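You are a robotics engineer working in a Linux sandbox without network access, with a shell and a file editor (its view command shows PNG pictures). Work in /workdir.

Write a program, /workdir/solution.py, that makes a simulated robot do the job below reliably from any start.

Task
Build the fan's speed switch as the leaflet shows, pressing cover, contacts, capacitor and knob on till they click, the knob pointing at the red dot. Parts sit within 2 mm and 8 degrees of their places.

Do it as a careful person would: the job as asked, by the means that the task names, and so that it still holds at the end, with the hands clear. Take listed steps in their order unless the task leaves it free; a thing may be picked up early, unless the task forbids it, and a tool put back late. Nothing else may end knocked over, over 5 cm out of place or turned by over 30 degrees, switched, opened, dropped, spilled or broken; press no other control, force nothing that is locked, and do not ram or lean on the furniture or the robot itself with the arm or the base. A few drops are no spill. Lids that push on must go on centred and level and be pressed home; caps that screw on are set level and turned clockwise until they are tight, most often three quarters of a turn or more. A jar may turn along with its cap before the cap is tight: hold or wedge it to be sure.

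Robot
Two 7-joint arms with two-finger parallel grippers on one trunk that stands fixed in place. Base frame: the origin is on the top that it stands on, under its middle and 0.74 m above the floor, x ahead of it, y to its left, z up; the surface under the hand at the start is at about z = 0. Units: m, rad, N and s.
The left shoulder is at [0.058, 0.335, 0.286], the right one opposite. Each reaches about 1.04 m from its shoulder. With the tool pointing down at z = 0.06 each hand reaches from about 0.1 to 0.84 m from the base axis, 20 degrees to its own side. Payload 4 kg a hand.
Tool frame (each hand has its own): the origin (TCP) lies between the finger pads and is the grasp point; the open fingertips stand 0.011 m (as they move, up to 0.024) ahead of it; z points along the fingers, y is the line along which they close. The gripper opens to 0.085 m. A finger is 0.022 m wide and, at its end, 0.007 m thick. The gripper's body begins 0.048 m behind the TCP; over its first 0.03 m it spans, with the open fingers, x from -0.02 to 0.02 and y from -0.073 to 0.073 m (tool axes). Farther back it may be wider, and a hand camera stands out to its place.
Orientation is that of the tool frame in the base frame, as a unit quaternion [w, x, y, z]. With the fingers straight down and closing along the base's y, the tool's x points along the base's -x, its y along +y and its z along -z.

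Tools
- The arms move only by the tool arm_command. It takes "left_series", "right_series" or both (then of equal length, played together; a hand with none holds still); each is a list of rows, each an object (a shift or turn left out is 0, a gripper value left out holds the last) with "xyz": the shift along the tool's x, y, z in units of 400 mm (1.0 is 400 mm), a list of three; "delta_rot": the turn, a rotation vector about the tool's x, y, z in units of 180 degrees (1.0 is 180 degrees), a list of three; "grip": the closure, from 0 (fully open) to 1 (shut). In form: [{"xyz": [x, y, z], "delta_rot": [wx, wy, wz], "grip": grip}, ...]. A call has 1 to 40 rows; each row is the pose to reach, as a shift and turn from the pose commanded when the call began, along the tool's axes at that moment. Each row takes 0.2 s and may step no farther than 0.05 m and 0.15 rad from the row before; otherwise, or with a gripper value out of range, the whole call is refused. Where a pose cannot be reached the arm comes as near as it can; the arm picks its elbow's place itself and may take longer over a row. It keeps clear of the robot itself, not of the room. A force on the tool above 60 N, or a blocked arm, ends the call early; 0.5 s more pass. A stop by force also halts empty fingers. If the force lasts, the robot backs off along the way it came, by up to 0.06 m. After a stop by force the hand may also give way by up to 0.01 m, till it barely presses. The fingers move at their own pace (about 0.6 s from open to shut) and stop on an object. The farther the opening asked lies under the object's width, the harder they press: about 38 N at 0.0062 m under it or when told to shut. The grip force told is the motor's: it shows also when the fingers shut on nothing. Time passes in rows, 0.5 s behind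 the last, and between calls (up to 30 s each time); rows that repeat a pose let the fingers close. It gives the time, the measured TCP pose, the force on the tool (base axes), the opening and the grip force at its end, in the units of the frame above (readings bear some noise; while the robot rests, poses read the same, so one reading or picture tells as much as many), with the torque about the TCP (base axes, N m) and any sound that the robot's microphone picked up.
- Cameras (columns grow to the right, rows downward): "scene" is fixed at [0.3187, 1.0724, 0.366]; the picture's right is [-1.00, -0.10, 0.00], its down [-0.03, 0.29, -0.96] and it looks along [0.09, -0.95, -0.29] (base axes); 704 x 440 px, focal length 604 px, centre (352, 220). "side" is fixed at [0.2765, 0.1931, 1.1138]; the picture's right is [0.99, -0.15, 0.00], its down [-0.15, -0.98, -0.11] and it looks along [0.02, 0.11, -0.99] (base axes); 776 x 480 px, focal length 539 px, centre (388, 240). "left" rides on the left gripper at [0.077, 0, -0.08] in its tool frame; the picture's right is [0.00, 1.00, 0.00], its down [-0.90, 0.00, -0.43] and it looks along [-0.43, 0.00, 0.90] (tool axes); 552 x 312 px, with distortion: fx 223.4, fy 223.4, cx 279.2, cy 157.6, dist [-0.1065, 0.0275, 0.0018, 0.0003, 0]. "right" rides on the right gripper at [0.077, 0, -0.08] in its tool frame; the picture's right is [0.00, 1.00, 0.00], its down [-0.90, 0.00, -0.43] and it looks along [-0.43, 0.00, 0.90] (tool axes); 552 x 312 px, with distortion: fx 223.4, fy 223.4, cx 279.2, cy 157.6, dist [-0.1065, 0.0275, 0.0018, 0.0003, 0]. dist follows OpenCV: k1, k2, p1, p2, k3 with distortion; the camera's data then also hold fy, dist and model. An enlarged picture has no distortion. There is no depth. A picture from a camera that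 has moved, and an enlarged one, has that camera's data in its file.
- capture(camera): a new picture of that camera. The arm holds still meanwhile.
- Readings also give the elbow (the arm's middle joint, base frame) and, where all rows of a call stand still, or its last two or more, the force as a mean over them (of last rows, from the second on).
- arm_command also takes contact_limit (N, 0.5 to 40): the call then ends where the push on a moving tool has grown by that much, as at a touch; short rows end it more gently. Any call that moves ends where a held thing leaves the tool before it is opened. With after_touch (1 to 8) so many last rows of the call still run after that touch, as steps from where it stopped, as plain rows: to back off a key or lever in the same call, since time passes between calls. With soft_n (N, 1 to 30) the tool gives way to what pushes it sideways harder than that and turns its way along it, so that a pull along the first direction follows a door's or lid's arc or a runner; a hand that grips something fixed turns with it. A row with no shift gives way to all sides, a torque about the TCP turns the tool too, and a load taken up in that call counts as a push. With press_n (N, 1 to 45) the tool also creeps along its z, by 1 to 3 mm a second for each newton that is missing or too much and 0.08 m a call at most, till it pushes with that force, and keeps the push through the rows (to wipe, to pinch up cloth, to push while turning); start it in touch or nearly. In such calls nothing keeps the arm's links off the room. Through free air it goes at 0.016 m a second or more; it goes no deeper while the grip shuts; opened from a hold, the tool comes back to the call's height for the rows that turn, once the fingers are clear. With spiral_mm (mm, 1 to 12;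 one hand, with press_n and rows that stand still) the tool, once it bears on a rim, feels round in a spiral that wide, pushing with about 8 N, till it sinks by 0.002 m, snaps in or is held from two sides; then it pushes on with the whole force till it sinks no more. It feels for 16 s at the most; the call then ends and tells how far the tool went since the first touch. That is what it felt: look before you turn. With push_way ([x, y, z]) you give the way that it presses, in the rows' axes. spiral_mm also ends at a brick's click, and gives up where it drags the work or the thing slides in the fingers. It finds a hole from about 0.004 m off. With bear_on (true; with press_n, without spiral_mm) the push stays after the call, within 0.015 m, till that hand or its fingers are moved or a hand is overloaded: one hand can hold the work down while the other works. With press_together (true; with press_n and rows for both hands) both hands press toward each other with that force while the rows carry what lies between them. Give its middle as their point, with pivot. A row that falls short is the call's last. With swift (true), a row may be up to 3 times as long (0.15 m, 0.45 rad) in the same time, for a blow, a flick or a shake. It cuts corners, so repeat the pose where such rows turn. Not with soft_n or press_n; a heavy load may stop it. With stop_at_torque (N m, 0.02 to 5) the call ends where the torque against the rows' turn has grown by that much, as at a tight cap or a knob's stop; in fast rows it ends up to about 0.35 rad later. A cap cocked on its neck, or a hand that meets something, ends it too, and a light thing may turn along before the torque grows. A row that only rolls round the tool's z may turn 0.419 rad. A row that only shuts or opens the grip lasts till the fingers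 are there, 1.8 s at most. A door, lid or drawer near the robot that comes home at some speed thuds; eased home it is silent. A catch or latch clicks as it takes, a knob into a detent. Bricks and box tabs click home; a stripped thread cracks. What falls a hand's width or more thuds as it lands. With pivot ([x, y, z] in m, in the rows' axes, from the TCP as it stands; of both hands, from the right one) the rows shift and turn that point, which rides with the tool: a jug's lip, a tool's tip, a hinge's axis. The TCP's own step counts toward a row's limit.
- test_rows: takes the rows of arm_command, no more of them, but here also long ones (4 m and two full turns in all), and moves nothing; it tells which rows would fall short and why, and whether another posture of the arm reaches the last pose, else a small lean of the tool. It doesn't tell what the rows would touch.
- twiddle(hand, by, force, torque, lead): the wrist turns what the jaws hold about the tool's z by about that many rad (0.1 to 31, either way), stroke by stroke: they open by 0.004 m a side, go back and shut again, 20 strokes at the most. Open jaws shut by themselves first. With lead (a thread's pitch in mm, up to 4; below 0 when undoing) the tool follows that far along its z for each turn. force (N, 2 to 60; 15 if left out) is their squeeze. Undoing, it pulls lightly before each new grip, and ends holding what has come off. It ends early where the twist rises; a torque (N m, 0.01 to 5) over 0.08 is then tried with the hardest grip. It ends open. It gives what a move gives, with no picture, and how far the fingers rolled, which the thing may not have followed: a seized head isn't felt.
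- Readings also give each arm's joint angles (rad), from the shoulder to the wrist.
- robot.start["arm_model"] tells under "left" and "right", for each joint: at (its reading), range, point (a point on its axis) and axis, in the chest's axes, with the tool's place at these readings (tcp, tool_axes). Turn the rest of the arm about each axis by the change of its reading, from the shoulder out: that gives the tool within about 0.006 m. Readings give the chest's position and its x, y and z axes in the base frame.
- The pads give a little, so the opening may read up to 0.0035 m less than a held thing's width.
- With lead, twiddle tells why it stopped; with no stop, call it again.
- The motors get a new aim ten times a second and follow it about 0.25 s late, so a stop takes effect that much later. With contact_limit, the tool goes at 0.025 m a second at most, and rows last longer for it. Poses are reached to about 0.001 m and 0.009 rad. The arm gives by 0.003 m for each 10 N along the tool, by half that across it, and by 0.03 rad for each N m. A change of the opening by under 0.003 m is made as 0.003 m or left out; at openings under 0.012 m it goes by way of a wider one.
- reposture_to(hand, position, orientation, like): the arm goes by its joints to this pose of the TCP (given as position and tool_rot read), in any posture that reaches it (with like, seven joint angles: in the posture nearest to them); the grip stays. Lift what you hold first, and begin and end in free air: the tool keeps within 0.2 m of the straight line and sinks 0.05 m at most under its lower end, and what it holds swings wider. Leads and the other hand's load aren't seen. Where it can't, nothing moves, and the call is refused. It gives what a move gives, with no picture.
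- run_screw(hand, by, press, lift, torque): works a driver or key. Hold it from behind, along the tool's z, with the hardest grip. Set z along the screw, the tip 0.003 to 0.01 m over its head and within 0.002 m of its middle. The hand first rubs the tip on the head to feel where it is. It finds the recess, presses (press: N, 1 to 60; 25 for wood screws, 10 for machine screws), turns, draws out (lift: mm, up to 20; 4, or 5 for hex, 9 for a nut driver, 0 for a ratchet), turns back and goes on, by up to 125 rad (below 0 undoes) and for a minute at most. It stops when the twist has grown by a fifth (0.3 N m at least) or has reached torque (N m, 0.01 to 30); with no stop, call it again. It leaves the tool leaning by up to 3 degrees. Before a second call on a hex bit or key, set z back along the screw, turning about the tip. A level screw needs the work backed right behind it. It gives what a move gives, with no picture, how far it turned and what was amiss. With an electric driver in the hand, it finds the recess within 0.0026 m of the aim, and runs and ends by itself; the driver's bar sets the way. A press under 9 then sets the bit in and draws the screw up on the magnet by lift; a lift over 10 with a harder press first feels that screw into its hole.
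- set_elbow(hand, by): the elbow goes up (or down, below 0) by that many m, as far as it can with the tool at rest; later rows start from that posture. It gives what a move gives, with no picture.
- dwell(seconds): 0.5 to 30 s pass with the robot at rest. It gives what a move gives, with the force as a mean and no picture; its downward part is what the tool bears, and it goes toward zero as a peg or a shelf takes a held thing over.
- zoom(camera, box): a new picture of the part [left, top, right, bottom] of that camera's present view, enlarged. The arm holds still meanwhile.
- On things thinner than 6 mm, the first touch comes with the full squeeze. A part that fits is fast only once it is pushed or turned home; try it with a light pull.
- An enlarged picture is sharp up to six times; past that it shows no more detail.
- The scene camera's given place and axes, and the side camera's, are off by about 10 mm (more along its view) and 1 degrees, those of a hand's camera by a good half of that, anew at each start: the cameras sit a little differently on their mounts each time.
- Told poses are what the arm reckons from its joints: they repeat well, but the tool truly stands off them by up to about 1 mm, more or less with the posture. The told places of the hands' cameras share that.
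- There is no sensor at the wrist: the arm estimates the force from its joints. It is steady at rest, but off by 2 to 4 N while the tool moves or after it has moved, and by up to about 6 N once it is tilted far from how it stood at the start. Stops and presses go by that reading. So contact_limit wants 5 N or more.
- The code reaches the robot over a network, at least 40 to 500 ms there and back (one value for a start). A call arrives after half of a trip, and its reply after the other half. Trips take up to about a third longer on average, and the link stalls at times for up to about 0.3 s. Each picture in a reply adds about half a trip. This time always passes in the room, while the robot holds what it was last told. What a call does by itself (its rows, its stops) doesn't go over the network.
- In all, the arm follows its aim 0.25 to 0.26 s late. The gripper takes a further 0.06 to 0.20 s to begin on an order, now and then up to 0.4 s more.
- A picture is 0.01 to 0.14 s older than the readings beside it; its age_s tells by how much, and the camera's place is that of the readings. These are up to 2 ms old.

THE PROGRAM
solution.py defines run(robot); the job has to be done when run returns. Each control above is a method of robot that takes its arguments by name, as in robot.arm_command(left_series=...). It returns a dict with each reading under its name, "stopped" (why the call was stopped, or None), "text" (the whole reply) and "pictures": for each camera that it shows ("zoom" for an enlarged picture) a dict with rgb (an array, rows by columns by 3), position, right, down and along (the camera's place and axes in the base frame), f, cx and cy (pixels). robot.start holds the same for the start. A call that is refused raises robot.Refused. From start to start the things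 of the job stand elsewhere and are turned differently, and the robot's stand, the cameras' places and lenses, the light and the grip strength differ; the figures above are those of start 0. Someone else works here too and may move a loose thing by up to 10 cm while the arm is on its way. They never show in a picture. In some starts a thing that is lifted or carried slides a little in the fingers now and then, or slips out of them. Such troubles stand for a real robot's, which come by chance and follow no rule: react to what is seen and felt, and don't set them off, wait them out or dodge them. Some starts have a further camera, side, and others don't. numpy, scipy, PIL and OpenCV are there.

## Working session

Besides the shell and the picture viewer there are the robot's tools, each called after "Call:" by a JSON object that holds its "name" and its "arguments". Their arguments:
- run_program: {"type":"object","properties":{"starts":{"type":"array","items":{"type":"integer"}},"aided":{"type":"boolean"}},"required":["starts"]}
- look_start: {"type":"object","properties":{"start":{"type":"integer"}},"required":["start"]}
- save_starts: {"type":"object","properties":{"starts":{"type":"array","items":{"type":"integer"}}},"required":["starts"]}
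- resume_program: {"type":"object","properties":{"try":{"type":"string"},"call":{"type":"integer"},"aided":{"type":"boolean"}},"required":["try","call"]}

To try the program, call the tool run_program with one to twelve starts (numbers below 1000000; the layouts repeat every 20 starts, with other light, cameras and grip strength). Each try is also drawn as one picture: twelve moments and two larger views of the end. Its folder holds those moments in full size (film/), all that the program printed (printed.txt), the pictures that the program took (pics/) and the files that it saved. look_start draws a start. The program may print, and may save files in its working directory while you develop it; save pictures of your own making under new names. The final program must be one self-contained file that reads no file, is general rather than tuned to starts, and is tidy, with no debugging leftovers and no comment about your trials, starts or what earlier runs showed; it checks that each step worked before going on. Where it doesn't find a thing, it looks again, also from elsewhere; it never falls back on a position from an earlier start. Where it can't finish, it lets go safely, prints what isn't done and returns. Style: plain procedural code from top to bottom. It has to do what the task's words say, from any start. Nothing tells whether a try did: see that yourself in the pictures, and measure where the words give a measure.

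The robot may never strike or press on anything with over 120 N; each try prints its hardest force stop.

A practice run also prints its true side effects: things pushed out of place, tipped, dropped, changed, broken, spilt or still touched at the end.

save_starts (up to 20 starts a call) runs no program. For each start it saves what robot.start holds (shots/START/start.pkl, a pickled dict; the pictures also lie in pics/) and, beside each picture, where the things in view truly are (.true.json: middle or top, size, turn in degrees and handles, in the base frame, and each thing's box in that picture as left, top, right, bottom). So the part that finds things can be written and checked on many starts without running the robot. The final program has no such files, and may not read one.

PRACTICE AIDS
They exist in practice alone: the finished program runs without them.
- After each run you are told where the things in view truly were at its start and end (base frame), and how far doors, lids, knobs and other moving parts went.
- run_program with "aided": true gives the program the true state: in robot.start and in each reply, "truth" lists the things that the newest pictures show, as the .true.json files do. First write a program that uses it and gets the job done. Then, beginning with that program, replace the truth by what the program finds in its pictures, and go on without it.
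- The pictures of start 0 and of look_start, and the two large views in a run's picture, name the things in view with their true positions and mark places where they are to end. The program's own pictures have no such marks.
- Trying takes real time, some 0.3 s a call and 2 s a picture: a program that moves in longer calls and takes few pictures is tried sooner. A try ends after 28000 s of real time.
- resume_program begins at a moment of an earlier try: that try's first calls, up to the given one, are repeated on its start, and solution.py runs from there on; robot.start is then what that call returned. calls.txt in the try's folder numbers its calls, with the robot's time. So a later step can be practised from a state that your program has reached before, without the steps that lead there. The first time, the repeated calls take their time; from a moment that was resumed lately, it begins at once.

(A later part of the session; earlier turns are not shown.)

```bash
cd /workdir; cat src/p40_fit.py src/p45_search.py src/p47_colour.py
```

```text
# ---------------------------------------------------------------- fitting shapes to pictures

def view_of(picture, camera):
    """A picture without distortion, prepared for edge finding, seen from the pose camera."""
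    rgb = picture['rgb']
    f, centre = picture['f'], np.array([picture['cx'], picture['cy']]) - 0.5
    if picture.get('dist') is not None:
        K = np.array([[f, 0, centre[0]], [0, picture.get('fy', f), centre[1]], [0, 0, 1]])
        square = np.array([[f, 0, centre[0]], [0, f, centre[1]], [0, 0, 1]])
        rgb = cv2.undistort(rgb, K, np.array(picture['dist'], float), None, square)
    tones = cv2.GaussianBlur(rgb.astype(np.float32), (0, 0), 0.7)
    return {'rgb': rgb, 'tones': tones, 'f': f, 'centre': centre, 'camera': camera,
            'size': np.array(rgb.shape[1::-1])}


def project(view, points):
    """Pixels and depths of points given in the base frame."""
    q = apply(inverse(view['camera']), points)
    depth = np.maximum(q[..., 2], 1e-3)
    return view['centre'] + view['f'] * q[..., :2] / depth[..., None], depth


def on_plane(view, pixels, z):
    """Where the rays through these pixels meet the level z."""
    xy = (np.asarray(pixels, float) - view['centre']) / view['f']
    rays = np.concatenate([xy, np.ones_like(xy[..., :1])], -1) @ view['camera'][:3, :3].T
    origin = view['camera'][:3, 3]
    return origin + rays * ((z - origin[2]) / np.minimum(rays[..., 2:], -1e-6))


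def in_picture(view, pixels, margin=3):
    return ((pixels >= margin) & (pixels <= view['size'] - 1 - margin)).all(-1)


def hidden(view, points, things):
    """Which points lie behind one of the things, each a shape with its pose."""
    pixels, depth = project(view, points)
    covered = np.zeros(len(points), bool)
    if not len(points):
        return covered
    spots = np.c_[pixels, np.ones(len(pixels))].T
    for shape, T in things:
        corners, depths = project(view, apply(T, shape['triangles']))
        u, v = corners[:, 1] - corners[:, 0], corners[:, 2] - corners[:, 0]
        keep = ((u[:, 0] * v[:, 1] - u[:, 1] * v[:, 0] < -0.05) & (depths.min(1) > 0.01)
                & (corners.max(1) > pixels.min(0)).all(1) & (corners.min(1) < pixels.max(0)).all(1))
        if keep.any():
            frames = np.concatenate([corners[keep], np.ones((keep.sum(), 3, 1))], 2).transpose(0, 2, 1)
            shares = np.linalg.inv(frames) @ spots
            nearness = (shares / depths[keep][:, :, None]).sum(1)
            covered |= ((shares.min(1) > -1e-6) & (nearness * (depth - 0.4 * MM) > 1)).any(0)
    return covered


def edge_points(view, shape, T, others=(), count=400):
    """Points along the shape's visible edges, in its own frame: place, direction and weight."""
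    eye = apply(inverse(T), view['camera'][:3, 3])
    edges = shape['edges']
    facing = ((eye - edges.mean(1))[:, None] * shape['normals']).sum(2) > 0
    weights = np.where(facing[:, 0] != facing[:, 1], 1.0, shape['creases'] * facing[:, 0])
    ends = project(view, apply(T, edges))[0]
    keep = (weights > 0) & (ends.max(1) > 0).all(1) & (ends.min(1) < view['size']).all(1)
    index = np.flatnonzero(keep)
    lengths = np.minimum(np.linalg.norm(ends[index, 1] - ends[index, 0], axis=1), view['size'][0])
    reach = np.r_[0, np.cumsum(lengths)]
    spacing = max(reach[-1] / count, 2.0)
    stations = np.arange(spacing / 2, reach[-1], spacing)
    which = np.searchsorted(reach, stations) - 1
    share, index = (stations - reach[which]) / lengths[which], index[which]
    along = edges[index, 1] - edges[index, 0]
    points = edges[index, 0] + share[:, None] * along
    world = apply(T, points)
    seen = in_picture(view, project(view, world)[0]) & ~hidden(view, world, [(shape, T), *others])
    return {'at': points[seen], 'along': unit(along[seen]), 'weight': weights[index[seen]],
            'edge': index[seen], 'share': share[seen]}


def image_edges(view, points, T):
    """Pixels of the edge points, and the unit normals of the edges there."""
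    pixels = project(view, apply(T, points['at']))[0]
    along = unit(project(view, apply(T, points['at'] + 1e-4 * points['along']))[0] - pixels)
    return pixels, np.stack([-along[:, 1], along[:, 0]], 1)


def match_edges(view, pixels, normals, reach):
    """For each point, the offset in pixels to the best edge across it, and that edge's strength (0 to 1)."""
    steps = np.arange(-np.ceil(reach) - 2, np.ceil(reach) + 2.1, 0.5)
    tangents = np.stack([normals[:, 1], -normals[:, 0]], 1)
    line = pixels[:, None] + steps[None, :, None] * normals[:, None]
    profile = 0
    for side in (-1.5, 0, 1.5):
        spots = (line + side * tangents[:, None]).astype(np.float32)
        profile = profile + cv2.remap(view['tones'], spots, None, cv2.INTER_LINEAR, None, cv2.BORDER_REPLICATE) / 3
    slope = np.linalg.norm(profile[:, 2:] - profile[:, :-2], axis=2)
    before, here, after = slope[:, :-2], slope[:, 1:-1], slope[:, 2:]
    offsets = steps[2:-2] + 0.25 * (before - after) / np.minimum(before - 2 * here + after, -1e-9)
    contrast = here / (profile[:, 2:-2].mean(2) + 40)
    strength = np.where((here >= before) & (here > after), contrast ** 2 / (contrast ** 2 + 0.05 ** 2), 0)
    liking = strength * contrast ** 0.25 * np.exp(-0.5 * (np.clip(offsets, -99, 99) / (0.6 * reach)) ** 2)
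    best = np.arange(len(pixels)), liking.argmax(1)
    return np.clip(offsets[best], -reach - 2, reach + 2), strength[best]


def edge_rates(view, points, T, normals):
    """How far each edge point moves across its edge, in pixels, for each of the six nudges of T."""
    M = inverse(view['camera']) @ T
    q = apply(M, points['at'])
    across = np.c_[normals, -(normals * q[:, :2]).sum(1) / q[:, 2]] * (view['f'] / q[:, 2:]) @ M[:3, :3]
    return np.c_[across, np.cross(points['at'], across)]


def refine(view, shape, T, prior, spread, others=(), reaches=(6, 4, 3, 2, 2, 1.5, 1.5), count=500):
    """Fits T to the picture's edges, held to the pose prior by the six spreads. Gives the pose and its quality."""
    firmness = np.diag(1 / np.square(spread))
    quality = 0.0
    for i, reach in enumerate(reaches):
        if i % 3 == 0:
            points = edge_points(view, shape, T, others, count)
            if len(points['at']) < 12:
                return T, 0.0
        pixels, normals = image_edges(view, points, T)
        offsets, strength = match_edges(view, pixels, normals, reach)
        rates = edge_rates(view, points, T, normals)
        error, step = difference(prior, T), np.zeros(6)
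        for _ in range(4):
            misfit = (offsets - rates @ step) / (0.5 * reach)
            weights = points['weight'] * strength / (1 + misfit ** 2) ** 2 * 60 / len(offsets)
            weighted = rates.T * weights
            step = np.linalg.solve(weighted @ rates + firmness, weighted @ offsets - firmness @ error)
        T = nudged(T, step)
        agree = strength * np.exp(-0.5 * ((offsets - rates @ step) / 1.2) ** 2)
        quality = float((points['weight'] * agree).sum() / points['weight'].sum())
    return T, quality


def edge_field(view, cell):
    """The picture's edges on a grid of cell pixels: strength as length, twice the direction as angle."""
    small = cv2.resize(view['tones'], None, fx=1 / cell, fy=1 / cell, interpolation=cv2.INTER_AREA)
    gx, gy = cv2.Sobel(small, -1, 1, 0, scale=0.125), cv2.Sobel(small, -1, 0, 1, scale=0.125)
    xx, xy, yy = (gx * gx).sum(2), (gx * gy).sum(2), (gy * gy).sum(2)
    contrast = np.sqrt(xx + yy) / (small.mean(2) + 40)
    field = np.dstack([xx - yy, 2 * xy]) * (contrast / (contrast + 0.08) / (xx + yy + 1e-6))[..., None]
    field = np.pad(cv2.GaussianBlur(field, (0, 0), 0.5), ((1, 1), (1, 1), (0, 0)))
    return np.ascontiguousarray(field, np.float32).view(np.complex64)[..., 0]


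def search(view, shape, guesses, shifts, step, others, best, count=200):
    """Tries each guessed pose at each shift (spaced by step). Gives the best distinct poses."""
    depth = project(view, guesses[0][:3, 3] + shifts.mean(0))[1]
    cell = max(1.0, 0.8 * step * view['f'] / depth)
    field = edge_field(view, cell)
    back = inverse(view['camera'])
    moves = (shifts @ back[:3, :3].T).astype(np.float32)
    scores = np.zeros((len(guesses), len(shifts)))
    for i, T in enumerate(guesses):
        points = edge_points(view, shape, T, others, count)
        if len(points['at']) < 12:
            continue
        normals = image_edges(view, points, T)[1]
        wanted = (points['weight'] * (normals[:, 0] - 1j * normals[:, 1]) ** 2).astype(np.complex64)
        q = apply(back @ T, points['at']).astype(np.float32)
        scale = np.float32(view['f'] / cell) / (q[:, 2] + moves[:, 2:])
        u, v = [np.clip((q[:, k] + moves[:, k:k + 1]) * scale + np.float32((view['centre'][k] + 0.5) / cell + 1),
                        0, field.shape[1 - k] - 1).astype(np.int32) for k in (0, 1)]
        scores[i] = (field[v, u] @ wanted).real / points['weight'].sum()
    corners = shape['edges'][::max(1, len(shape['edges']) // 20), 0]
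    found = []
    for flat in np.argsort(-scores, axis=None)[:3000]:
        i, k = divmod(flat, len(shifts))
        T = shifted(guesses[i], shifts[k])
        spots = apply(T, corners)
        if all(np.linalg.norm(spots - other, axis=1).max() > 2.5 * step for _, other in found):
            found.append((T, spots))
            if len(found) == best:
                break
    return [T for T, _ in found]


def grid(first, second, step):
    """Shifts over the rectangle that two vectors and their opposites span."""
    a, b = [np.linspace(-1, 1, 2 * int(np.ceil(np.linalg.norm(v) / step)) + 1) for v in (first, second)]
    return (a[:, None, None] * np.array(first) + b[:, None] * np.array(second)).reshape(-1, 3)


def fits_of(view, shape, guesses, shifts, step, spread, others=(), best=4):
    """The few poses that fit the picture best among the guesses and shifts, each with its quality."""
    first = np.clip(1.3 * step * view['f'] / project(view, guesses[0][:3, 3])[1], 3, 12)
    return [refine(view, shape, T, T, spread, others, np.geomspace(first, 1.5, 6))
            for T in search(view, shape, guesses, shifts, step, others, best)]


def locate(view, shape, guesses, shifts, step, spread, others=()):
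    return max(fits_of(view, shape, guesses, shifts, step, spread, others), key=lambda fit: fit[1])


# ---------------------------------------------------------------- colours

def hsv_of(rgb):
    """Hue in degrees, saturation and value."""
    rgb = np.asarray(rgb, np.float32)
    return np.moveaxis(cv2.cvtColor(rgb.reshape(-1, 1, 3) / 255, cv2.COLOR_RGB2HSV).reshape(rgb.shape), -1, 0)


def colour_is(name, rgb):
    hue, saturation, value = hsv_of(rgb)
    middle, half, least, most = COLOURS[name]
    return (abs((hue - middle + 180) % 360 - 180) <= half) & (saturation >= least) & (saturation <= most) & (value > 0.1)


def tray_tone(view):
    """The trays' colour in this picture, as logarithms; None if it shows too little of them."""
    green = colour_is('green', view['tones'])
    return np.log(np.median(view['tones'][green], 0) + 4) if green.mean() > 0.04 else None


def tint_masks(view):
    """For each tint, the pixels of a mosaic that have it. Taken against the trays' colour, tints bear no cast."""
    tones = cv2.GaussianBlur(view['tones'], (0, 0), 1)
    logs = np.log(tones + 4) - view['tray tone']
    red, blue = logs[..., 0] - logs[..., 1], logs[..., 2] - logs[..., 1]
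    nearest = np.argmin([np.hypot(red - a, blue - b) for a, b in TINTS.values()], 0)
    masks = {name: nearest == i for i, name in enumerate(TINTS)}
    masks['brown'] |= masks['wood'] & (share_within(masks['wood'], 30) < 0.3)
    masks['dark'] = tones[..., 1] < 0.42 * cv2.medianBlur(view['rgb'][..., 1].copy(), 121)
    masks['glare'] = tones.max(2) > 245
    return masks


def silhouette(view, things):
    mask = np.zeros(view['rgb'].shape[:2], np.uint8)
    for shape, T in things:
        pixels, depths = project(view, apply(T, shape['triangles']))
        for corners in np.clip(pixels[depths.min(1) > 0.01], -9999, 9999).round().astype(np.int32):
            cv2.fillConvexPoly(mask, corners, 1)
    return mask > 0


def distance_to(mask):
    return cv2.distanceTransform((~mask).astype(np.uint8), cv2.DIST_L2, 3)


def colours_at(view, points):
    """The picture's colours at a grid of points; black where it doesn't show them."""
    pixels, depth = project(view, points)
    pixels = np.where(depth[..., None] > 0.01, np.clip(pixels, -9, 9999), -9).astype(np.float32)
    return cv2.remap(view['tones'], pixels, None, cv2.INTER_LINEAR)


def level_grid(centre, half, cell, z):
    steps = np.arange(-round(half / cell), round(half / cell) + 1) * cell
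    x, y = np.meshgrid(centre[0] + steps, centre[1] + steps, indexing='ij')
    return np.dstack([x, y, np.full_like(x, z)])


def share_within(mask, radius):
    """For each cell, the share of the cells within the radius that the mask holds."""
    disc = cv2.getStructuringElement(cv2.MORPH_ELLIPSE, (2 * round(radius) + 1,) * 2).astype(np.float32)
    return cv2.filter2D(mask.astype(np.float32), -1, disc / disc.sum(), borderType=cv2.BORDER_CONSTANT)


def rough_foot(views):
    """Where the pictures show the teal foot between its two trays, roughly, and how sure that is (0 to 3)."""
    cell = 0.01
    floor = level_grid((0.2, 0), 0.8, cell, 0.015)
    colours = [colours_at(view, floor) for view in views]
    teal, green = [np.max([share_within(colour_is(name, rgb), 0.085 / cell) for rgb in colours], 0)
                   for name in ('teal', 'green')]
    best = 0.0, None
    for yaw in np.arange(0, np.pi, np.pi / 60):
        x, y = TRAY_DISTANCE / cell * np.array([np.cos(yaw), np.sin(yaw)])
        trays = [cv2.warpAffine(green, np.array([[1, 0, side * y], [0, 1, side * x]]), green.shape) for side in (-1, 1)]
        score = teal * (1 + sum(trays))
        if score.max() > best[0]:
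            x, y, _ = floor[np.unravel_index(score.argmax(), score.shape)]
            faces_robot = np.cos(yaw) * y - np.sin(yaw) * x > 0
            best = score.max(), upright(x, y, 0, yaw if faces_robot else yaw - np.pi)
    return best
```

```bash
cd /workdir; cat src/p50_arm.py src/p55_cameras.py src/p60_room.py
```

```text
# ---------------------------------------------------------------- the arms

HANDS = ('left', 'right')
UPPER_ARM, FOREARM, WRIST_TO_TCP, SHOULDER_HEIGHT = 0.4208, 0.3143, 0.3095, 0.286
FULL_OPENING, TOOL_GIVE, JOINT_STIFFNESS = 0.085, 0.34 * MM, 1500
CAMERA_MOUNT = pose((0.077, 0, -0.0802), turn((0, -0.4448, 0)) @ turn((0, 0, np.pi / 2)))
DOWN = np.diag([-1.0, 1.0, -1.0])
CLEAR_HEIGHT, WAITING_REACH, WAITING_HEIGHT = 0.075, 0.27, 0.2

now = {}


class Trouble(Exception):
    """Something that keeps the present attempt from going on."""


def begin(robot):
    now.clear()
    now.update(robot=robot, reading=robot.start, hand=None, held=None, snapped=False, placed=[], loose=[], unseen=[],
               aim={}, settled={}, mount={}, tone={hand: np.log((150, 170, 145)) for hand in HANDS},
               lens={hand: robot.start['pictures'][hand] for hand in HANDS},
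               base={hand: np.array(robot.start['arm_model'][hand]['point'][0][:2]) for hand in HANDS})
    for hand in HANDS:
        take_reading(hand, robot.start)


def ask(control, **arguments):
    """Calls one of the robot's controls, and listens for a part that snaps in."""
    try:
        reply = getattr(now['robot'], control)(**arguments)
    except now['robot'].Refused as refusal:
        raise Trouble('%s was refused: %s' % (control, refusal))
    now['snapped'] |= any(line.startswith('heard') and ('snap' in line or 'click' in line)
                          for line in reply['text'].split('\n'))
    return reply


def take_reading(hand, reading):
    """Notes a reply after which the commanded pose is the measured one."""
    now['reading'] = reading
    now['aim'][hand], now['settled'][hand] = tool_pose(hand), 0


def other(hand):
    return HANDS[1 - HANDS.index(hand)]


def tool_pose(hand):
    w, x, y, z = now['reading'][hand + '_tool_rot']
    return pose(now['reading'][hand + '_position'], Rotation.from_quat([x, y, z, w]).as_matrix())


def opening(hand):
    return now['reading'][hand + '_opening']


def held_things(hand):
    return [(KINDS[now['held']['kind']]['shape'], tool_pose(hand) @ now['held']['hold'])] if now['held'] else []


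def hanging(hand):
    """How far the fingers, or the part in them, reach under the TCP."""
    lows = [apply(T, shape['edges'])[..., 2].min() for shape, T in held_things(hand)]
    return max([0.025] + [tool_pose(hand)[2, 3] - low for low in lows])


def pointing_down(position, heading, lean=(0, 0)):
    """The tool down, with its camera looking toward the heading; lean is a turn about the base's x and y."""
    return pose(position, turn((*lean, 0)) @ turn((0, 0, heading)) @ DOWN)


def heading_of(T):
    return yaw_of(T[:3, :3] @ DOWN)


def lean_of(T):
    return turn_of(T[:3, :3] @ DOWN @ turn((0, 0, -heading_of(T))))[:2]


def wrist_of(T):
    return T[:3, 3] - WRIST_TO_TCP * T[:3, 2]


def bearing(hand, position):
    """Distance and direction of a place from the arm's base."""
    x, y = np.asarray(position)[:2] - now['base'][hand]
    return np.hypot(x, y), np.arctan2(y, x)


def around(hand, distance, direction):
    return now['base'][hand] + distance * np.array([np.cos(direction), np.sin(direction)])


def wrist_roll(hand, T):
    return wrap(heading_of(T) - bearing(hand, wrist_of(T))[1] - np.pi)


def stretch(hand, T):
    """The distance from the shoulder to the wrist."""
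    return np.linalg.norm(wrist_of(T) - (*now['base'][hand], SHOULDER_HEIGHT))


def elbow_up(hand, T):
    """The joint angles that hold an upright tool at T with the elbow straight up."""
    out, direction = bearing(hand, wrist_of(T))
    elbow = np.arccos((stretch(hand, T) ** 2 - UPPER_ARM ** 2 - FOREARM ** 2) / (2 * UPPER_ARM * FOREARM))
    shoulder = (np.arctan2(out, wrist_of(T)[2] - SHOULDER_HEIGHT)
                - np.arctan2(FOREARM * np.sin(elbow), UPPER_ARM + FOREARM * np.cos(elbow)))
    sign = -1 if hand == 'left' else 1
    return np.array([sign * direction, shoulder, 0, elbow, 0, np.pi - shoulder - elbow, sign * wrist_roll(hand, T)])


def rows_to(hand, poses):
    """Rows that lead through the poses. Their turns count on past half a circle."""
    rows, last = [], np.zeros(3)
    for T in poses:
        shift, vector = difference(now['aim'][hand], T).reshape(2, 3)
        last = min((vector + k * 2 * np.pi * unit(vector) for k in (0, -1, 1)), key=lambda v: np.linalg.norm(v - last))
        rows.append({'xyz': (shift / 0.4).tolist(), 'delta_rot': (last / np.pi).tolist()})
    return rows


def send(hand, poses, gap=None, touching=False, **options):
    """Plays the poses as rows, with the fingers at gap. Tells why the call stopped, if it did."""
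    rows = rows_to(hand, poses)
    if gap is not None:
        rows[0]['grip'] = float(np.clip(1 - gap / FULL_OPENING, 0, 1))
    now['reading'] = reading = ask('arm_command', **{hand + '_series': rows}, **options)
    error = difference(poses[-1], tool_pose(hand))
    if reading['stopped'] or 'press_n' in options:
        take_reading(hand, reading)
    elif touching:
        now['aim'][hand] = poses[-1]
    else:
        # The commanded pose isn't told, and the joints move in small steps: average it from the readings.
        strayed = np.linalg.norm(error[:3]) > 2.5 * MM or np.linalg.norm(error[3:]) > 0.02
        now['settled'][hand] = 1 if strayed else min(now['settled'][hand] + 1, 10)
        now['aim'][hand] = nudged(poses[-1], error / now['settled'][hand])
    return reading['stopped']


def line(start, goal, pace=0.03):
    step = difference(start, goal)
    count = int(max(np.linalg.norm(step[:3]) / pace, np.linalg.norm(step[3:]) / 0.12)) + 1
    return [nudged(start, step * (i + 1) / count) for i in range(count)]


def slide(hand, goal, pace=0.02, **options):
    """A short straight move."""
    return send(hand, line(now['aim'][hand], goal, pace) + [goal], **options)


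def feel_down(hand, goal, force, pace=0.005):
    """Goes over the goal and straight down to it, or until the push has grown by the force. Tells whether it was stopped."""
    over = raised(goal, now['aim'][hand][2, 3] - goal[2, 3])
    poses = line(now['aim'][hand], over, 0.005) + [over] + line(over, goal, max(pace, (over - goal)[2, 3] / 25)) + [goal]
    stopped = send(hand, poses, contact_limit=force, touching=True)
    if stopped:
        now['aim'][hand] = raised(goal, tool_pose(hand)[2, 3] - goal[2, 3])
    return bool(stopped)


def give(hand):
    """How the tool gives way to each newton from below: upward, and outward as the shoulder and the elbow yield."""
    levers = tool_pose(hand)[:3, 3] - np.array([(*now['base'][hand], SHOULDER_HEIGHT), now['reading'][hand + '_elbow']])
    return TOOL_GIVE * UP + np.cross(np.cross(levers, UP), levers).sum(0) / JOINT_STIFFNESS


def load(hand):
    return max(0.0, now['reading'][hand + '_ft_force'][2])


def press(hand, force, way, **options):
    """Creeps the given way till the tool pushes with the force."""
    T = now['aim'][hand]
    if not send(hand, [T] * 5, press_n=force, push_way=(unit(way) @ T[:3, :3]).tolist(), **options):
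        now['aim'][hand] = shifted(now['aim'][hand], -give(hand) * load(hand))


def set_fingers(hand, gap, touching=False):
    send(hand, [now['aim'][hand]] * 2, gap=gap, touching=touching)


def lift_clear(hand):
    T = now['aim'][hand]
    if T[2, 3] < CLEAR_HEIGHT + hanging(hand) - 2 * MM:
        slide(hand, raised(T, CLEAR_HEIGHT + hanging(hand) - T[2, 3]), 0.01)


def kept_off(point, centre, distance):
    """The shift that takes a point out to at least that distance from an upright axis."""
    away = np.r_[point[:2] - centre, 0]
    return max(0.0, distance - np.linalg.norm(away)) * unit(away)


def swing(hand, start, goal):
    """The way between two poses that keeps off the robot's columns and within the wrist's range of roll."""
    stations = [np.r_[T[:3, 3], lean_of(T), wrist_roll(hand, T)] for T in (start, goal)]
    columns = [(centre, min(0.19, *[np.linalg.norm(end[:2] - centre) for end in stations]))
               for centre in (np.zeros(2), now['base'][other(hand)])]
    least = min(0.26, *[bearing(hand, wrist_of(T))[0] for T in (start, goal)])
    directions = [bearing(hand, end)[1] for end in stations]
    if np.ptp(directions) > 2:
        stations.insert(1, np.r_[around(hand, 0.35, np.mean(directions)), np.mean(stations, 0)[2:]])

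    def pose_at(share):
        values = np.array([np.interp(share, np.linspace(0, 1, len(stations)), row) for row in np.transpose(stations)])
        T = pointing_down(values[:3] + sum(kept_off(values, *column) for column in columns), 0, values[3:5])
        T = shifted(T, kept_off(wrist_of(T), now['base'][hand], least))
        return pointing_down(T[:3, 3], values[5] + bearing(hand, wrist_of(T))[1] + np.pi, values[3:5])

    shares = np.linspace(0, 1, 41)
    samples = [pose_at(share) for share in shares]
    steps = np.array([difference(A, B) for A, B in zip(samples, samples[1:])])
    rows = np.maximum(np.linalg.norm(steps[:, :3], axis=1) / 0.035, np.linalg.norm(steps[:, 3:], axis=1) / 0.13)
    rows = np.r_[0, np.cumsum(rows + 1e-6)]
    return [pose_at(share) for share in np.interp(np.linspace(0, rows[-1], int(rows[-1]) + 2)[1:], rows, shares)]


def route(hand, start, goal):
    """Up and across to over the goal."""
    over = [raised(T, max(0.0, CLEAR_HEIGHT + hanging(hand) - T[2, 3])) for T in (start, goal)]
    up = line(start, over[0], 0.02) + [over[0]] if over[0][2, 3] > start[2, 3] else []
    return up + swing(hand, *over)


def reachable(hand, *goals):
    """Whether the arm could go to these poses, one after the other."""
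    poses, start = [], now['aim'][hand]
    for goal in goals:
        poses += route(hand, start, goal)[::-5][::-1] + [goal]
        start = goal
    try:
        return 'every row is in reach' in ask('test_rows', **{hand + '_series': rows_to(hand, poses)})['text']
    except Trouble:
        return False


def elbow_aside(hand):
    """How far the elbow stands out of the upright plane through the shoulder and the wrist."""
    out, direction = bearing(hand, now['reading'][hand + '_elbow'])
    return abs(out * np.sin(direction - bearing(hand, wrist_of(tool_pose(hand)))[1]))


def move_elbow(hand, height):
    by = height - now['reading'][hand + '_elbow'][2]
    take_reading(hand, ask('set_elbow', hand=hand, by=by))


def travel(hand, goal, gap=None):
    """Goes to the goal, or to a clear height over it. Keeps the elbow upright: aside it would meet the furniture."""
    poses = route(hand, now['aim'][hand], goal)
    for part in np.array_split(np.array(poses), len(poses) // 13 + 1):
        if send(hand, [*part, part[-1]], gap=gap):
            raise Trouble('a move was stopped: %s' % now['reading']['stopped'])
        if np.linalg.norm(difference(part[-1], tool_pose(hand))[:3]) > 5 * MM:
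            raise Trouble('the %s arm does not reach its goal' % hand)
        if elbow_aside(hand) > 0.07:
            move_elbow(hand, now['reading'][hand + '_elbow'][2] + 0.1)


def stand_upright(hand):
    """Takes the posture with the elbow straight up, where the tool stands."""
    T = now['aim'][hand]
    T = pointing_down(T[:3, 3], bearing(hand, T[:3, 3])[1] + np.pi + np.clip(wrist_roll(hand, T), -2.5, 2.5))
    if abs(elbow_up(hand, T) - now['reading'][hand + '_joint angles']).max() > 0.5:
        x, y, z, w = Rotation.from_matrix(T[:3, :3]).as_quat().tolist()
        take_reading(hand, ask('reposture_to', hand=hand, position=T[:3, 3].tolist(), orientation=[w, x, y, z],
                               like=elbow_up(hand, T).tolist()))


# ---------------------------------------------------------------- the cameras

MOSAIC_CELL = 0.45 * MM


def told_pose(picture):
    axes = np.stack([picture['right'], picture['down'], picture['along']], 1)
    return pose(picture['position'], Rotation.from_matrix(axes).as_matrix())


def fixed_views(pictures):
    return [view_of(picture, told_pose(picture)) for picture in pictures.values()]


def mount_of(hand):
    return now['mount'].get(hand, CAMERA_MOUNT)


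def hand_view(hand, picture):
    """A hand camera's picture, with the camera's corrected pose, the tool's pose and the fingers in it."""
    tool = told_pose(picture) @ inverse(CAMERA_MOUNT)
    view = view_of(picture, tool @ mount_of(hand))
    view.update({'tool': tool, 'fingers': (finger_shape(opening(hand), 0.4), tool), 'tray tone': now['tone'][hand]})
    return view


def wide_view(hand):
    view = hand_view(hand, ask('capture', camera=hand)['pictures'][hand])
    if tray_tone(view) is not None:
        now['tone'][hand] = view['tray tone'] = tray_tone(view)
    return view


def lens_pixels(hand, points):
    """Where points fall in the hand camera's plain picture, and that picture's size."""
    lens = now['lens'][hand]
    q = apply(inverse(tool_pose(hand) @ mount_of(hand)), points)
    xy = q[:, :2] / np.maximum(q[:, 2:], 0.01)
    r2 = np.minimum((xy ** 2).sum(1, keepdims=True), 2)
    k1, k2 = lens.get('dist', (0, 0))[:2]
    size = np.array(lens['rgb'].shape[1::-1])
    return np.clip(lens['f'] * xy * (1 + k1 * r2 + k2 * r2 ** 2) + (lens['cx'], lens['cy']), 0, size), size


def enlarged(hand, middle, half, size):
    middle = np.clip(middle, half, size - half)
    edges = np.r_[middle - half, middle + half].round().astype(int).tolist()
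    return hand_view(hand, ask('zoom', camera=hand, box=edges)['pictures']['zoom'])


def look_at(hand, points, margin):
    """An enlarged picture from the hand's camera that shows the points with a margin round them."""
    pixels, size = lens_pixels(hand, (np.asarray(points)[:, None] + margin * np.r_[np.eye(3), -np.eye(3)]).reshape(-1, 3))
    low, high = pixels.min(0), pixels.max(0)
    return enlarged(hand, (low + high) / 2, size / 2 * np.clip(((high - low) / size).max(), 1 / 6, 0.98), size)


def mosaic(hand, centre, half):
    """A sharp view straight down on a square of the table, pieced together from enlarged pictures."""
    cell, enlargement = MOSAIC_CELL, 2.5
    pixels, size = lens_pixels(hand, level_grid(centre, half, half / 4, 0).reshape(-1, 3))
    low, high, reach = pixels.min(0), pixels.max(0), size / 2 / enlargement
    counts = np.ceil(np.maximum(high - low - 2 * reach, 0) / (1.85 * reach)).astype(int) + 1
    columns, rows = [np.linspace(low[k] + reach[k], high[k] - reach[k], counts[k]) for k in (0, 1)]
    pieces = [enlarged(hand, np.array([u, v]), reach, size) for u in columns for v in rows]
    floor = level_grid(centre, half, cell, 0)
    total, weights = 0, 1e-6
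    for piece in pieces:
        spots = project(piece, floor)[0]
        weight = np.clip(np.minimum(spots - 2, piece['size'] - 3 - spots).min(-1, keepdims=True), 0, 20)
        total, weights = total + weight * colours_at({**piece, 'tones': piece['rgb']}, floor), weights + weight
    eye = pieces[0]['camera'][:3, 3]
    flat = {'rgb': (total / weights).astype(np.uint8), 'f': eye[2] / cell,
            'cx': (eye[1] - floor[0, 0, 1]) / cell + 0.5, 'cy': (eye[0] - floor[0, 0, 0]) / cell + 0.5}
    view = view_of(flat, pose(eye, [[0, 1, 0], [1, 0, 0], [0, 0, -1]]))
    view.update({key: pieces[0][key] for key in ('tool', 'fingers', 'tray tone')}, shown=weights[..., 0] > 1)
    return view


# ---------------------------------------------------------------- room for the arms

def depth_on_bench(point):
    """How far a point lies behind the foot's place, toward the leaflet and the wall."""
    return apply(inverse(now['bench']), (point[0], point[1], 0))[1]


def has_room(hand):
    """Whether the arm stands in front of the work. Behind it, the wall and its shelf leave the elbow no room."""
    return depth_on_bench(now['base'][hand]) < 0


def within_reach(hand, T):
    """A first test of a pose: the arm's stretch, the wrist's roll, and room for the camera."""
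    camera = apply(T, (0.08, 0, -0.085))
    columns = np.linalg.norm(np.array([(0, 0), *now['base'].values()]) - camera[:2], axis=1)
    return 0.249 < stretch(hand, T) < 0.725 and abs(wrist_roll(hand, T)) < 2.75 and columns.min() > 0.09


def near_leaflet(T):
    """How deep the hand reaches into the space that is left to the leaflet, which leans back behind the foot."""
    corners = apply(inverse(now['bench']) @ T, [(0.105, 0, -0.06), (0, 0.06, 0.01), (0, -0.06, 0.01)])
    x, y, z = corners.T
    return max(0.0, np.minimum(y - 0.15 - 0.7 * z, 0.3 - abs(x)).max())


def effort(hand, start, goal):
    """A measure of how long a move takes."""
    return max(np.linalg.norm(goal[:2, 3] - start[:2, 3]) / 0.25, abs(wrist_roll(hand, goal) - wrist_roll(hand, start)))


def draw_in(hand):
    """Takes the tool from its start to just ahead of its shoulder. An elbow that stands aside is kept from rising."""
    start, inward = now['aim'][hand], 1 if hand == 'right' else -1
    wrist = now['reading'][hand + '_joint angles'][6]
    heading = heading_of(start) - bearing(hand, start[:3, 3])[1] + inward * (0.17 + np.clip(wrist, -2, 2) - wrist)
    goal = pointing_down((*around(hand, WAITING_REACH, inward * 0.17), WAITING_HEIGHT), heading)
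    if elbow_aside(hand) < 0.08:
        slide(hand, goal, 0.03)
        return
    height = now['reading'][hand + '_elbow'][2]
    for T in line(start, goal):
        if slide(hand, T, 0.04, contact_limit=20):
            raise Trouble('the %s arm met something on its way in' % hand)
        if now['reading'][hand + '_elbow'][2] > height + 0.008:
            move_elbow(hand, height)
    if not has_room(hand):
        move_elbow(hand, 0.625)


def out_of_the_way(hand, position, slack=0.0):
    """Whether an arm with its tool at this position points away from the work."""
    base = now['base'][hand]
    arm = np.linspace(base, position[:2], 12)
    return all(np.linalg.norm(arm - place[:2], axis=1).min() > min(0.26, 0.94 * np.linalg.norm(place[:2] - base)) - slack
               for place in (now['foot'][:3, 3], *now['trays']))


def park(hand):
    """Swings an arm outward till it is out of the other's way."""
    start = now['aim'][hand]
    if not has_room(hand) or out_of_the_way(hand, start[:3, 3], 0.02):
        return
    if hand not in now['mount']:
        stand_upright(hand)
    for direction in np.arange(0, 2.0, 0.05) * (1 if hand == 'left' else -1):
        position = (*around(hand, WAITING_REACH, direction), WAITING_HEIGHT)
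        if out_of_the_way(hand, position):
            break
    roll = np.clip(wrist_roll(hand, now['aim'][hand]), -2, 2)
    travel(hand, pointing_down(position, direction + np.pi + roll))


def go_over(hand, place, height=0.17, gap=None, shun=()):
    """Brings the hand's camera over a place, from another side than the headings to shun."""
    options = []
    for shift in grid((0.12, 0, 0), (0, 0.12, 0), 0.03):
        for heading in np.arange(12) * np.pi / 6:
            T = pointing_down((*(place[:2] + shift[:2]), height), heading)
            if within_reach(hand, T) and not near_leaflet(T):
                ahead, aside = T[:2, :2].T @ shift[:2]
                cost = np.hypot(ahead - 0.02, 0.6 * aside) / 0.02 + effort(hand, now['aim'][hand], T)
                options.append((cost + sum(8 * np.cos(heading - old) for old in shun), T))
    options.sort(key=lambda option: option[0])
    for _, T in options[:4] + options[4::12]:
        if reachable(hand, T):
            travel(hand, T, gap)
            return
    raise Trouble('the %s arm finds no place to look from' % hand)
```

```bash
cd /workdir; cat src/p70_foot.py src/p75_find.py src/p80_loose.py
```

```text
# ---------------------------------------------------------------- finding the foot

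def box_corners(T, width, depth, bottom, top):
    return apply(T, np.array([(x * width / 2, y * depth / 2, z) for x in (-1, 1) for y in (-1, 1) for z in (bottom, top)]) * MM)


def fitting_corners(foot):
    return box_corners(foot, 165, 125, DECK, DECK + 10) + apply(pose(rotation=foot[:3, :3]), (0, 0.01, 0))


def seat_of(step):
    """The part's place, in the foot's axes. The knob's pointer, along its -y, is to point at the red dot."""
    return upright(*np.array(step['place']) * MM, now['dot'] + np.pi / 2 if step['kind'] == 'knob' else 0)


def placed_things(foot, but=None):
    return [(KINDS[step['kind']]['shape'], foot @ seat_of(step)) for step in now['placed'] if step != but]


def at_depths(view, guesses, count, step=0.005):
    """The guesses, and each of them nearer to the camera and farther from it by up to count steps."""
    ray = unit(guesses[0][:3, 3] - view['camera'][:3, 3])
    return [shifted(T, k * step * ray) for T in guesses for k in sorted(range(-count, count + 1), key=abs)]


def search_foot(hand):
    """Looks for the foot in the hand camera's whole picture. Gives its pose, or None."""
    sure, rough = rough_foot([wide_view(hand)])
    if sure < 0.2:
        return None
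    view = look_at(hand, box_corners(rough, 200, 200, 0, DECK), 0.02)
    shape = joined(FOOT, *[moved(*thing) for thing in placed_things(np.eye(4))])
    guesses = [upright(*rough[:2, 3], 0, yaw) for yaw in np.arange(0, 2 * np.pi, 0.07)]
    guesses = at_depths(view, guesses, 0 if hand in now['mount'] else 1, 0.012)
    T, quality = locate(view, shape, guesses, grid((0.045, 0, 0), (0, 0.045, 0), 3 * MM), 3 * MM,
                        (0.01, 0.01, 0.01, 0.02, 0.02, 0.05), [view['fingers'], *held_things(hand)])
    return T if quality > 0.45 else None


def find_foot(hand):
    """Finds the foot with the hand's camera: from over the place where it is thought to be, then from round there."""
    for shift in ((0, 0), (0, -0.08), (-0.18, 0), (0.18, 0), (-0.3, -0.08), (0.3, -0.08)):
        try:
            go_over(hand, apply(now['foot'], (*shift, 0)), gap=None if now['held'] else FULL_OPENING)
        except Trouble:
            continue
        T = search_foot(hand)
        if T is not None:
            now['foot'] = upright(*T[:2, 3], 0, yaw_of(T))
            return
    raise Trouble('the fan foot is not to be seen')


def solve_mount(hand, sightings):
    """Finds how the camera sits on the hand, and the foot on the table, from sightings of it at several headings."""
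    marks = box_corners(np.eye(4), 140, 110, DECK, POST_TOP)

    def misfits(x):
        foot = now['foot'] @ upright(x[6], x[7], 0, x[8])
        errors = [x[:6] / (0.02, 0.02, 0.02, 0.03, 0.03, 0.03)]
        for view, T in sightings:
            corrected = {**view, 'camera': view['tool'] @ nudged(CAMERA_MOUNT, x[:6])}
            errors.append((project(corrected, apply(foot, marks))[0] - project(view, apply(T, marks))[0]).ravel())
        return np.concatenate(errors)

    fit = least_squares(misfits, np.zeros(9), x_scale=0.001, loss='soft_l1')
    now['mount'][hand] = nudged(CAMERA_MOUNT, fit.x[:6])
    now['foot'] = now['foot'] @ upright(fit.x[6], fit.x[7], 0, fit.x[8])
    return np.sqrt(np.mean(fit.fun[6:] ** 2))


def find_red_dot(sightings):
    """The direction from the knob's shaft to the red dot, in the foot's axes."""
    angles = np.arange(360) * np.pi / 180
    ring = np.array([circle(radius, DECK, *DIAL, corners=360) for radius in np.arange(21, 27)]) * MM
    colours = np.array([colours_at(view, apply(T, ring)) for view, T in sightings])
    redness = np.maximum((colours[..., 0] - colours[..., 1]) / (colours.sum(-1) + 30) - 0.1, 0).sum((0, 1))
    if redness.max() < 0.5:
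        raise Trouble('the red dot is not to be seen')
    near = np.cos(angles - angles[redness.argmax()]) > 0.95
    return np.angle((near * redness * np.exp(1j * angles)).sum())


def calibrate(hand):
    """Measures the camera's true place on the hand by looking at the foot from all round. Gives those sightings."""
    for attempt in range(3):
        find_foot(hand)
        middle = apply(now['foot'], (0, -0.01 * attempt, 0.14))
        sign = np.sign(wrist_roll(hand, now['aim'][hand])) or 1
        sightings = []
        for roll in sign * np.array([2.2, 0.75, -0.75, -2.2]):
            goal = pointing_down(middle, bearing(hand, middle)[1] + np.pi + roll)
            if not reachable(hand, goal):
                continue
            travel(hand, goal)
            view = look_at(hand, fitting_corners(now['foot']), 0.015)
            others = [view['fingers'], *placed_things(now['foot'])]
            guesses = at_depths(view, [nudged(now['foot'], (0, 0, 0, 0, 0, yaw)) for yaw in np.arange(-2, 3) * 0.017], 5)
            T, quality = locate(view, FOOT, guesses, grid((0.036, 0, 0), (0, 0.036, 0), 1.5 * MM), 1.5 * MM,
                                (0.01, 0.01, 0.01, 0.02, 0.02, 0.03), others)
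            T, quality = refine(view, FITTINGS, T, T, (0.01, 0.01, 0.01, 0.03, 0.03, 0.03),
                                [view['fingers'], *placed_things(T)], (3, 3, 2, 2, 1.5, 1.5, 1.5), 900)
            if quality > 0.55:
                sightings.append((view, T))
        if len(sightings) >= 3 and solve_mount(hand, sightings) < 1.2:
            return sightings
    now['mount'].pop(hand, None)
    raise Trouble('the %s camera could not be calibrated' % hand)


def take_over(hand):
    """Makes this hand the working one."""
    if now['hand'] != hand:
        park(other(hand))
        now['hand'] = hand
    if hand not in now['mount']:
        stand_upright(hand)
        sightings = calibrate(hand)
        if 'dot' not in now:
            now['dot'] = find_red_dot(sightings)


def set_out(robot):
    """Finds the work roughly in the start pictures, and brings the arms to where they can begin."""
    pictures = robot.start['pictures']
    for cameras in (['scene'], list(pictures)):
        sure, bench = rough_foot(fixed_views({name: pictures[name] for name in cameras if name in pictures}))
        if sure > 0.6:
            break
    if bench is None:
        raise Trouble('the fan foot is not to be seen')
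    now.update(bench=bench, foot=bench, trays=[apply(bench, (side * TRAY_DISTANCE, 0.02, 0)) for side in (-1, 1)])
    first = min(HANDS, key=lambda hand: depth_on_bench(now['base'][hand]))
    draw_in(other(first))
    draw_in(first)
    take_over(first)
    now['bench'] = pose(now['foot'][:3, 3], bench[:3, :3])
    now['trays'] = [apply(now['bench'], (side * TRAY_DISTANCE, 0.02, 0)) for side in (-1, 1)]
    now['unseen'] = list(now['trays'])


# ---------------------------------------------------------------- finding the loose parts

def corners_of(kind, T):
    width, depth, height = KINDS[kind]['size']
    return box_corners(T, width, depth, 0, height)


def thing(part):
    return KINDS[part['kind']]['shape'], part['pose']


def wanted(kind):
    """How many parts of this kind have yet to go on the foot."""
    return sum(step['kind'] == kind for step in STEPS if step not in now['placed'])


def tint_agreement(view, mask, part, blind):
    """How well the mask of its tints fills a part's outline and ends there (0 to 1)."""
    away = distance_to(silhouette(view, [thing(part)])) * MOSAIC_CELL
    inside, outside = away == 0, (away > 2 * MM) & (away < 5 * MM) & ~blind
    if not outside.any() or blind[inside].mean() > 0.15:
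        return 0.0
    return min(1.0, mask[inside].mean() / 0.55) * (1 - mask[outside].mean())


def ground_level(tints, patch):
    """The height of what a patch of a mosaic lies on, by the tint round it."""
    away = distance_to(patch) * MOSAIC_CELL
    ring = (away > 1 * MM) & (away < 8 * MM)
    levels = {'green': TRAY_FLOOR, 'wood': 0.0, 'teal': DECK * MM}
    return levels[max(levels, key=lambda tint: tints[tint][ring].sum())]


def patches(mask):
    """The patches of a mask that are wider than mere fringes."""
    for operation, size in ((cv2.MORPH_CLOSE, 5), (cv2.MORPH_OPEN, 7)):
        mask = cv2.morphologyEx(mask.astype(np.uint8), operation, cv2.getStructuringElement(cv2.MORPH_ELLIPSE, (size, size)))
    count, labels, stats, _ = cv2.connectedComponentsWithStats(mask)
    return [labels == i for i in range(1, count) if stats[i, cv2.CC_STAT_AREA] > 100]


def fit_patch(view, kind, patch, level):
    """Poses of a part of this kind on a patch, with their qualities."""
    shape, size, period = [KINDS[kind][key] for key in ('shape', 'size', 'period')]
    spots = on_plane(view, np.argwhere(patch)[:, ::-1], level + size[2] / 2 * MM)[:, :2]
    middle = (spots.min(0) + spots.max(0)) / 2
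    share = patch.sum() / max(1, silhouette(view, [(shape, upright(*middle, level, 0))]).sum())
    if not 0.2 < share < 4:
        return []
    span = np.maximum(np.ptp(spots, axis=0) - min(size[:2]) * MM, 0) / 2 + 6 * MM
    if max(size) > 100:
        span = np.minimum(span, 20 * MM)
    yaws = np.linspace(0, period, int(period * max(size[:2]) / 3) + 1, endpoint=False)
    return fits_of(view, shape, [upright(*middle, level, yaw) for yaw in yaws], grid((span[0], 0, 0), (0, span[1], 0), 1.2 * MM),
                   1.2 * MM, ON_GROUND, [view['fingers']], 12 if max(size) > 100 else 4)


def parts_in(view):
    """The loose parts that a mosaic shows, the surest first."""
    built = [(FITTINGS, now['foot']), *placed_things(now['foot'])]
    blind = (distance_to(silhouette(view, [view['fingers'], *built])) < 5) | ~view['shown']
    tints, candidates, parts = tint_masks(view), [], []
    for kind in filter(wanted, KINDS):
        mask = np.any([tints[tint] for tint in KINDS[kind]['tints'].split()], 0) & ~blind
        for patch in patches(mask):
            for T, quality in fit_patch(view, kind, patch, ground_level(tints, patch)):
                if quality > 0.35 and in_picture(view, project(view, corners_of(kind, T))[0], 0).all():
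                    part = {'kind': kind, 'pose': T}
                    candidates.append({**part, 'score': quality * tint_agreement(view, mask, part, blind)})
    for part in sorted(candidates, key=lambda part: -part['score']):
        outline, taken = silhouette(view, [thing(part)]), silhouette(view, map(thing, parts))
        if (part['score'] > 0.36 and (outline & taken).sum() < 0.4 * outline.sum()
                and sum(known['kind'] == part['kind'] for known in parts) < wanted(part['kind'])):
            parts.append(part)
    return parts


def tray_near(hand, place):
    """The middle of the tray that the hand's camera shows at about this place."""
    floor = level_grid(place, 0.2, 0.005, TRAY_FLOOR)
    share = share_within(colour_is('green', colours_at(wide_view(hand), floor)), 0.125 / 0.005)
    return floor[np.unravel_index(share.argmax(), share.shape)] if share.max() > 0.3 else place


def hand_for(place):
    """The hand that is to look at a place: the working one, unless the other reaches it better."""
    def awkward(hand):
        return max(0.0, abs(bearing(hand, place)[0] - 0.42) - 0.18) + 0.02 * (hand != now['hand'])
    return min(filter(has_room, HANDS), key=awkward, default=now['hand'])


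def survey(place, shun=()):
    """Looks at a square of the table, and notes the loose parts that lie there now."""
    hand, half = hand_for(place), 0.15
    take_over(hand)
    go_over(hand, place, gap=FULL_OPENING, shun=shun)
    for i, tray in enumerate(now['trays']):
        if tray is place:
            place = now['trays'][i] = tray_near(hand, place)
            go_over(hand, place, shun=shun)
    found = parts_in(mosaic(hand, place, half))
    now['loose'] = found + [part for part in now['loose'] if abs(part['pose'][:2, 3] - place[:2]).max() > half - 0.02
                            and all(np.linalg.norm(part['pose'][:2, 3] - new['pose'][:2, 3]) > 0.01 for new in found)]


def best_known(kind, least):
    """The surest loose part of this kind, turned as the parts lay in their trays; None if none scores enough."""
    known = [part for part in now['loose'] if part['kind'] == kind and part['score'] > least]
    if not known:
        return None
    part, period = max(known, key=lambda part: part['score']), KINDS[kind]['period']
    if period == np.pi and np.cos(yaw_of(part['pose']) - yaw_of(now['bench'])) < 0:
        part['pose'] = nudged(part['pose'], (0, 0, 0, 0, 0, np.pi))
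    return part


def find_part(kind):
    """A loose part of this kind. Looks first where something is expected, then all over the work from other sides."""
    while now['unseen'] and not best_known(kind, 0.46):
        survey(now['unseen'].pop(0))
    ring = [apply(now['bench'], (x, y, 0)) for y in (0, -0.18, 0.12) for x in (0, -0.22, 0.22, -0.42, 0.42)]
    for place in [*now['trays'], *ring]:
        if best_known(kind, 0):
            break
        try:
            survey(place, shun=[heading_of(now['aim'][now['hand']])])
        except Trouble:
            continue
    if not best_known(kind, 0):
        raise Trouble('no %s is to be seen' % kind)
    return best_known(kind, 0)


def forget(part):
    now['loose'] = [known for known in now['loose'] if known is not part]


def sight_part(hand, part, span):
    """Measures a loose part from where the hand stands."""
    kind, T = part['kind'], part['pose']
    view = look_at(hand, corners_of(kind, T), span + 3 * MM)
    guesses = [pose(T[:3, 3], turn((0, 0, yaw)) @ T[:3, :3]) for yaw in (0, -0.03, 0.03, -0.06, 0.06)]
    T, quality = locate(view, KINDS[kind]['shape'], guesses, grid((span, 0, 0), (0, span, 0), 0.6 * MM), 0.6 * MM,
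                        ON_GROUND, [view['fingers'], (FITTINGS, now['foot']), *placed_things(now['foot'])])
    if quality < 0.42:
        raise Trouble('the %s is not where it was' % kind)
    part['pose'] = T
```

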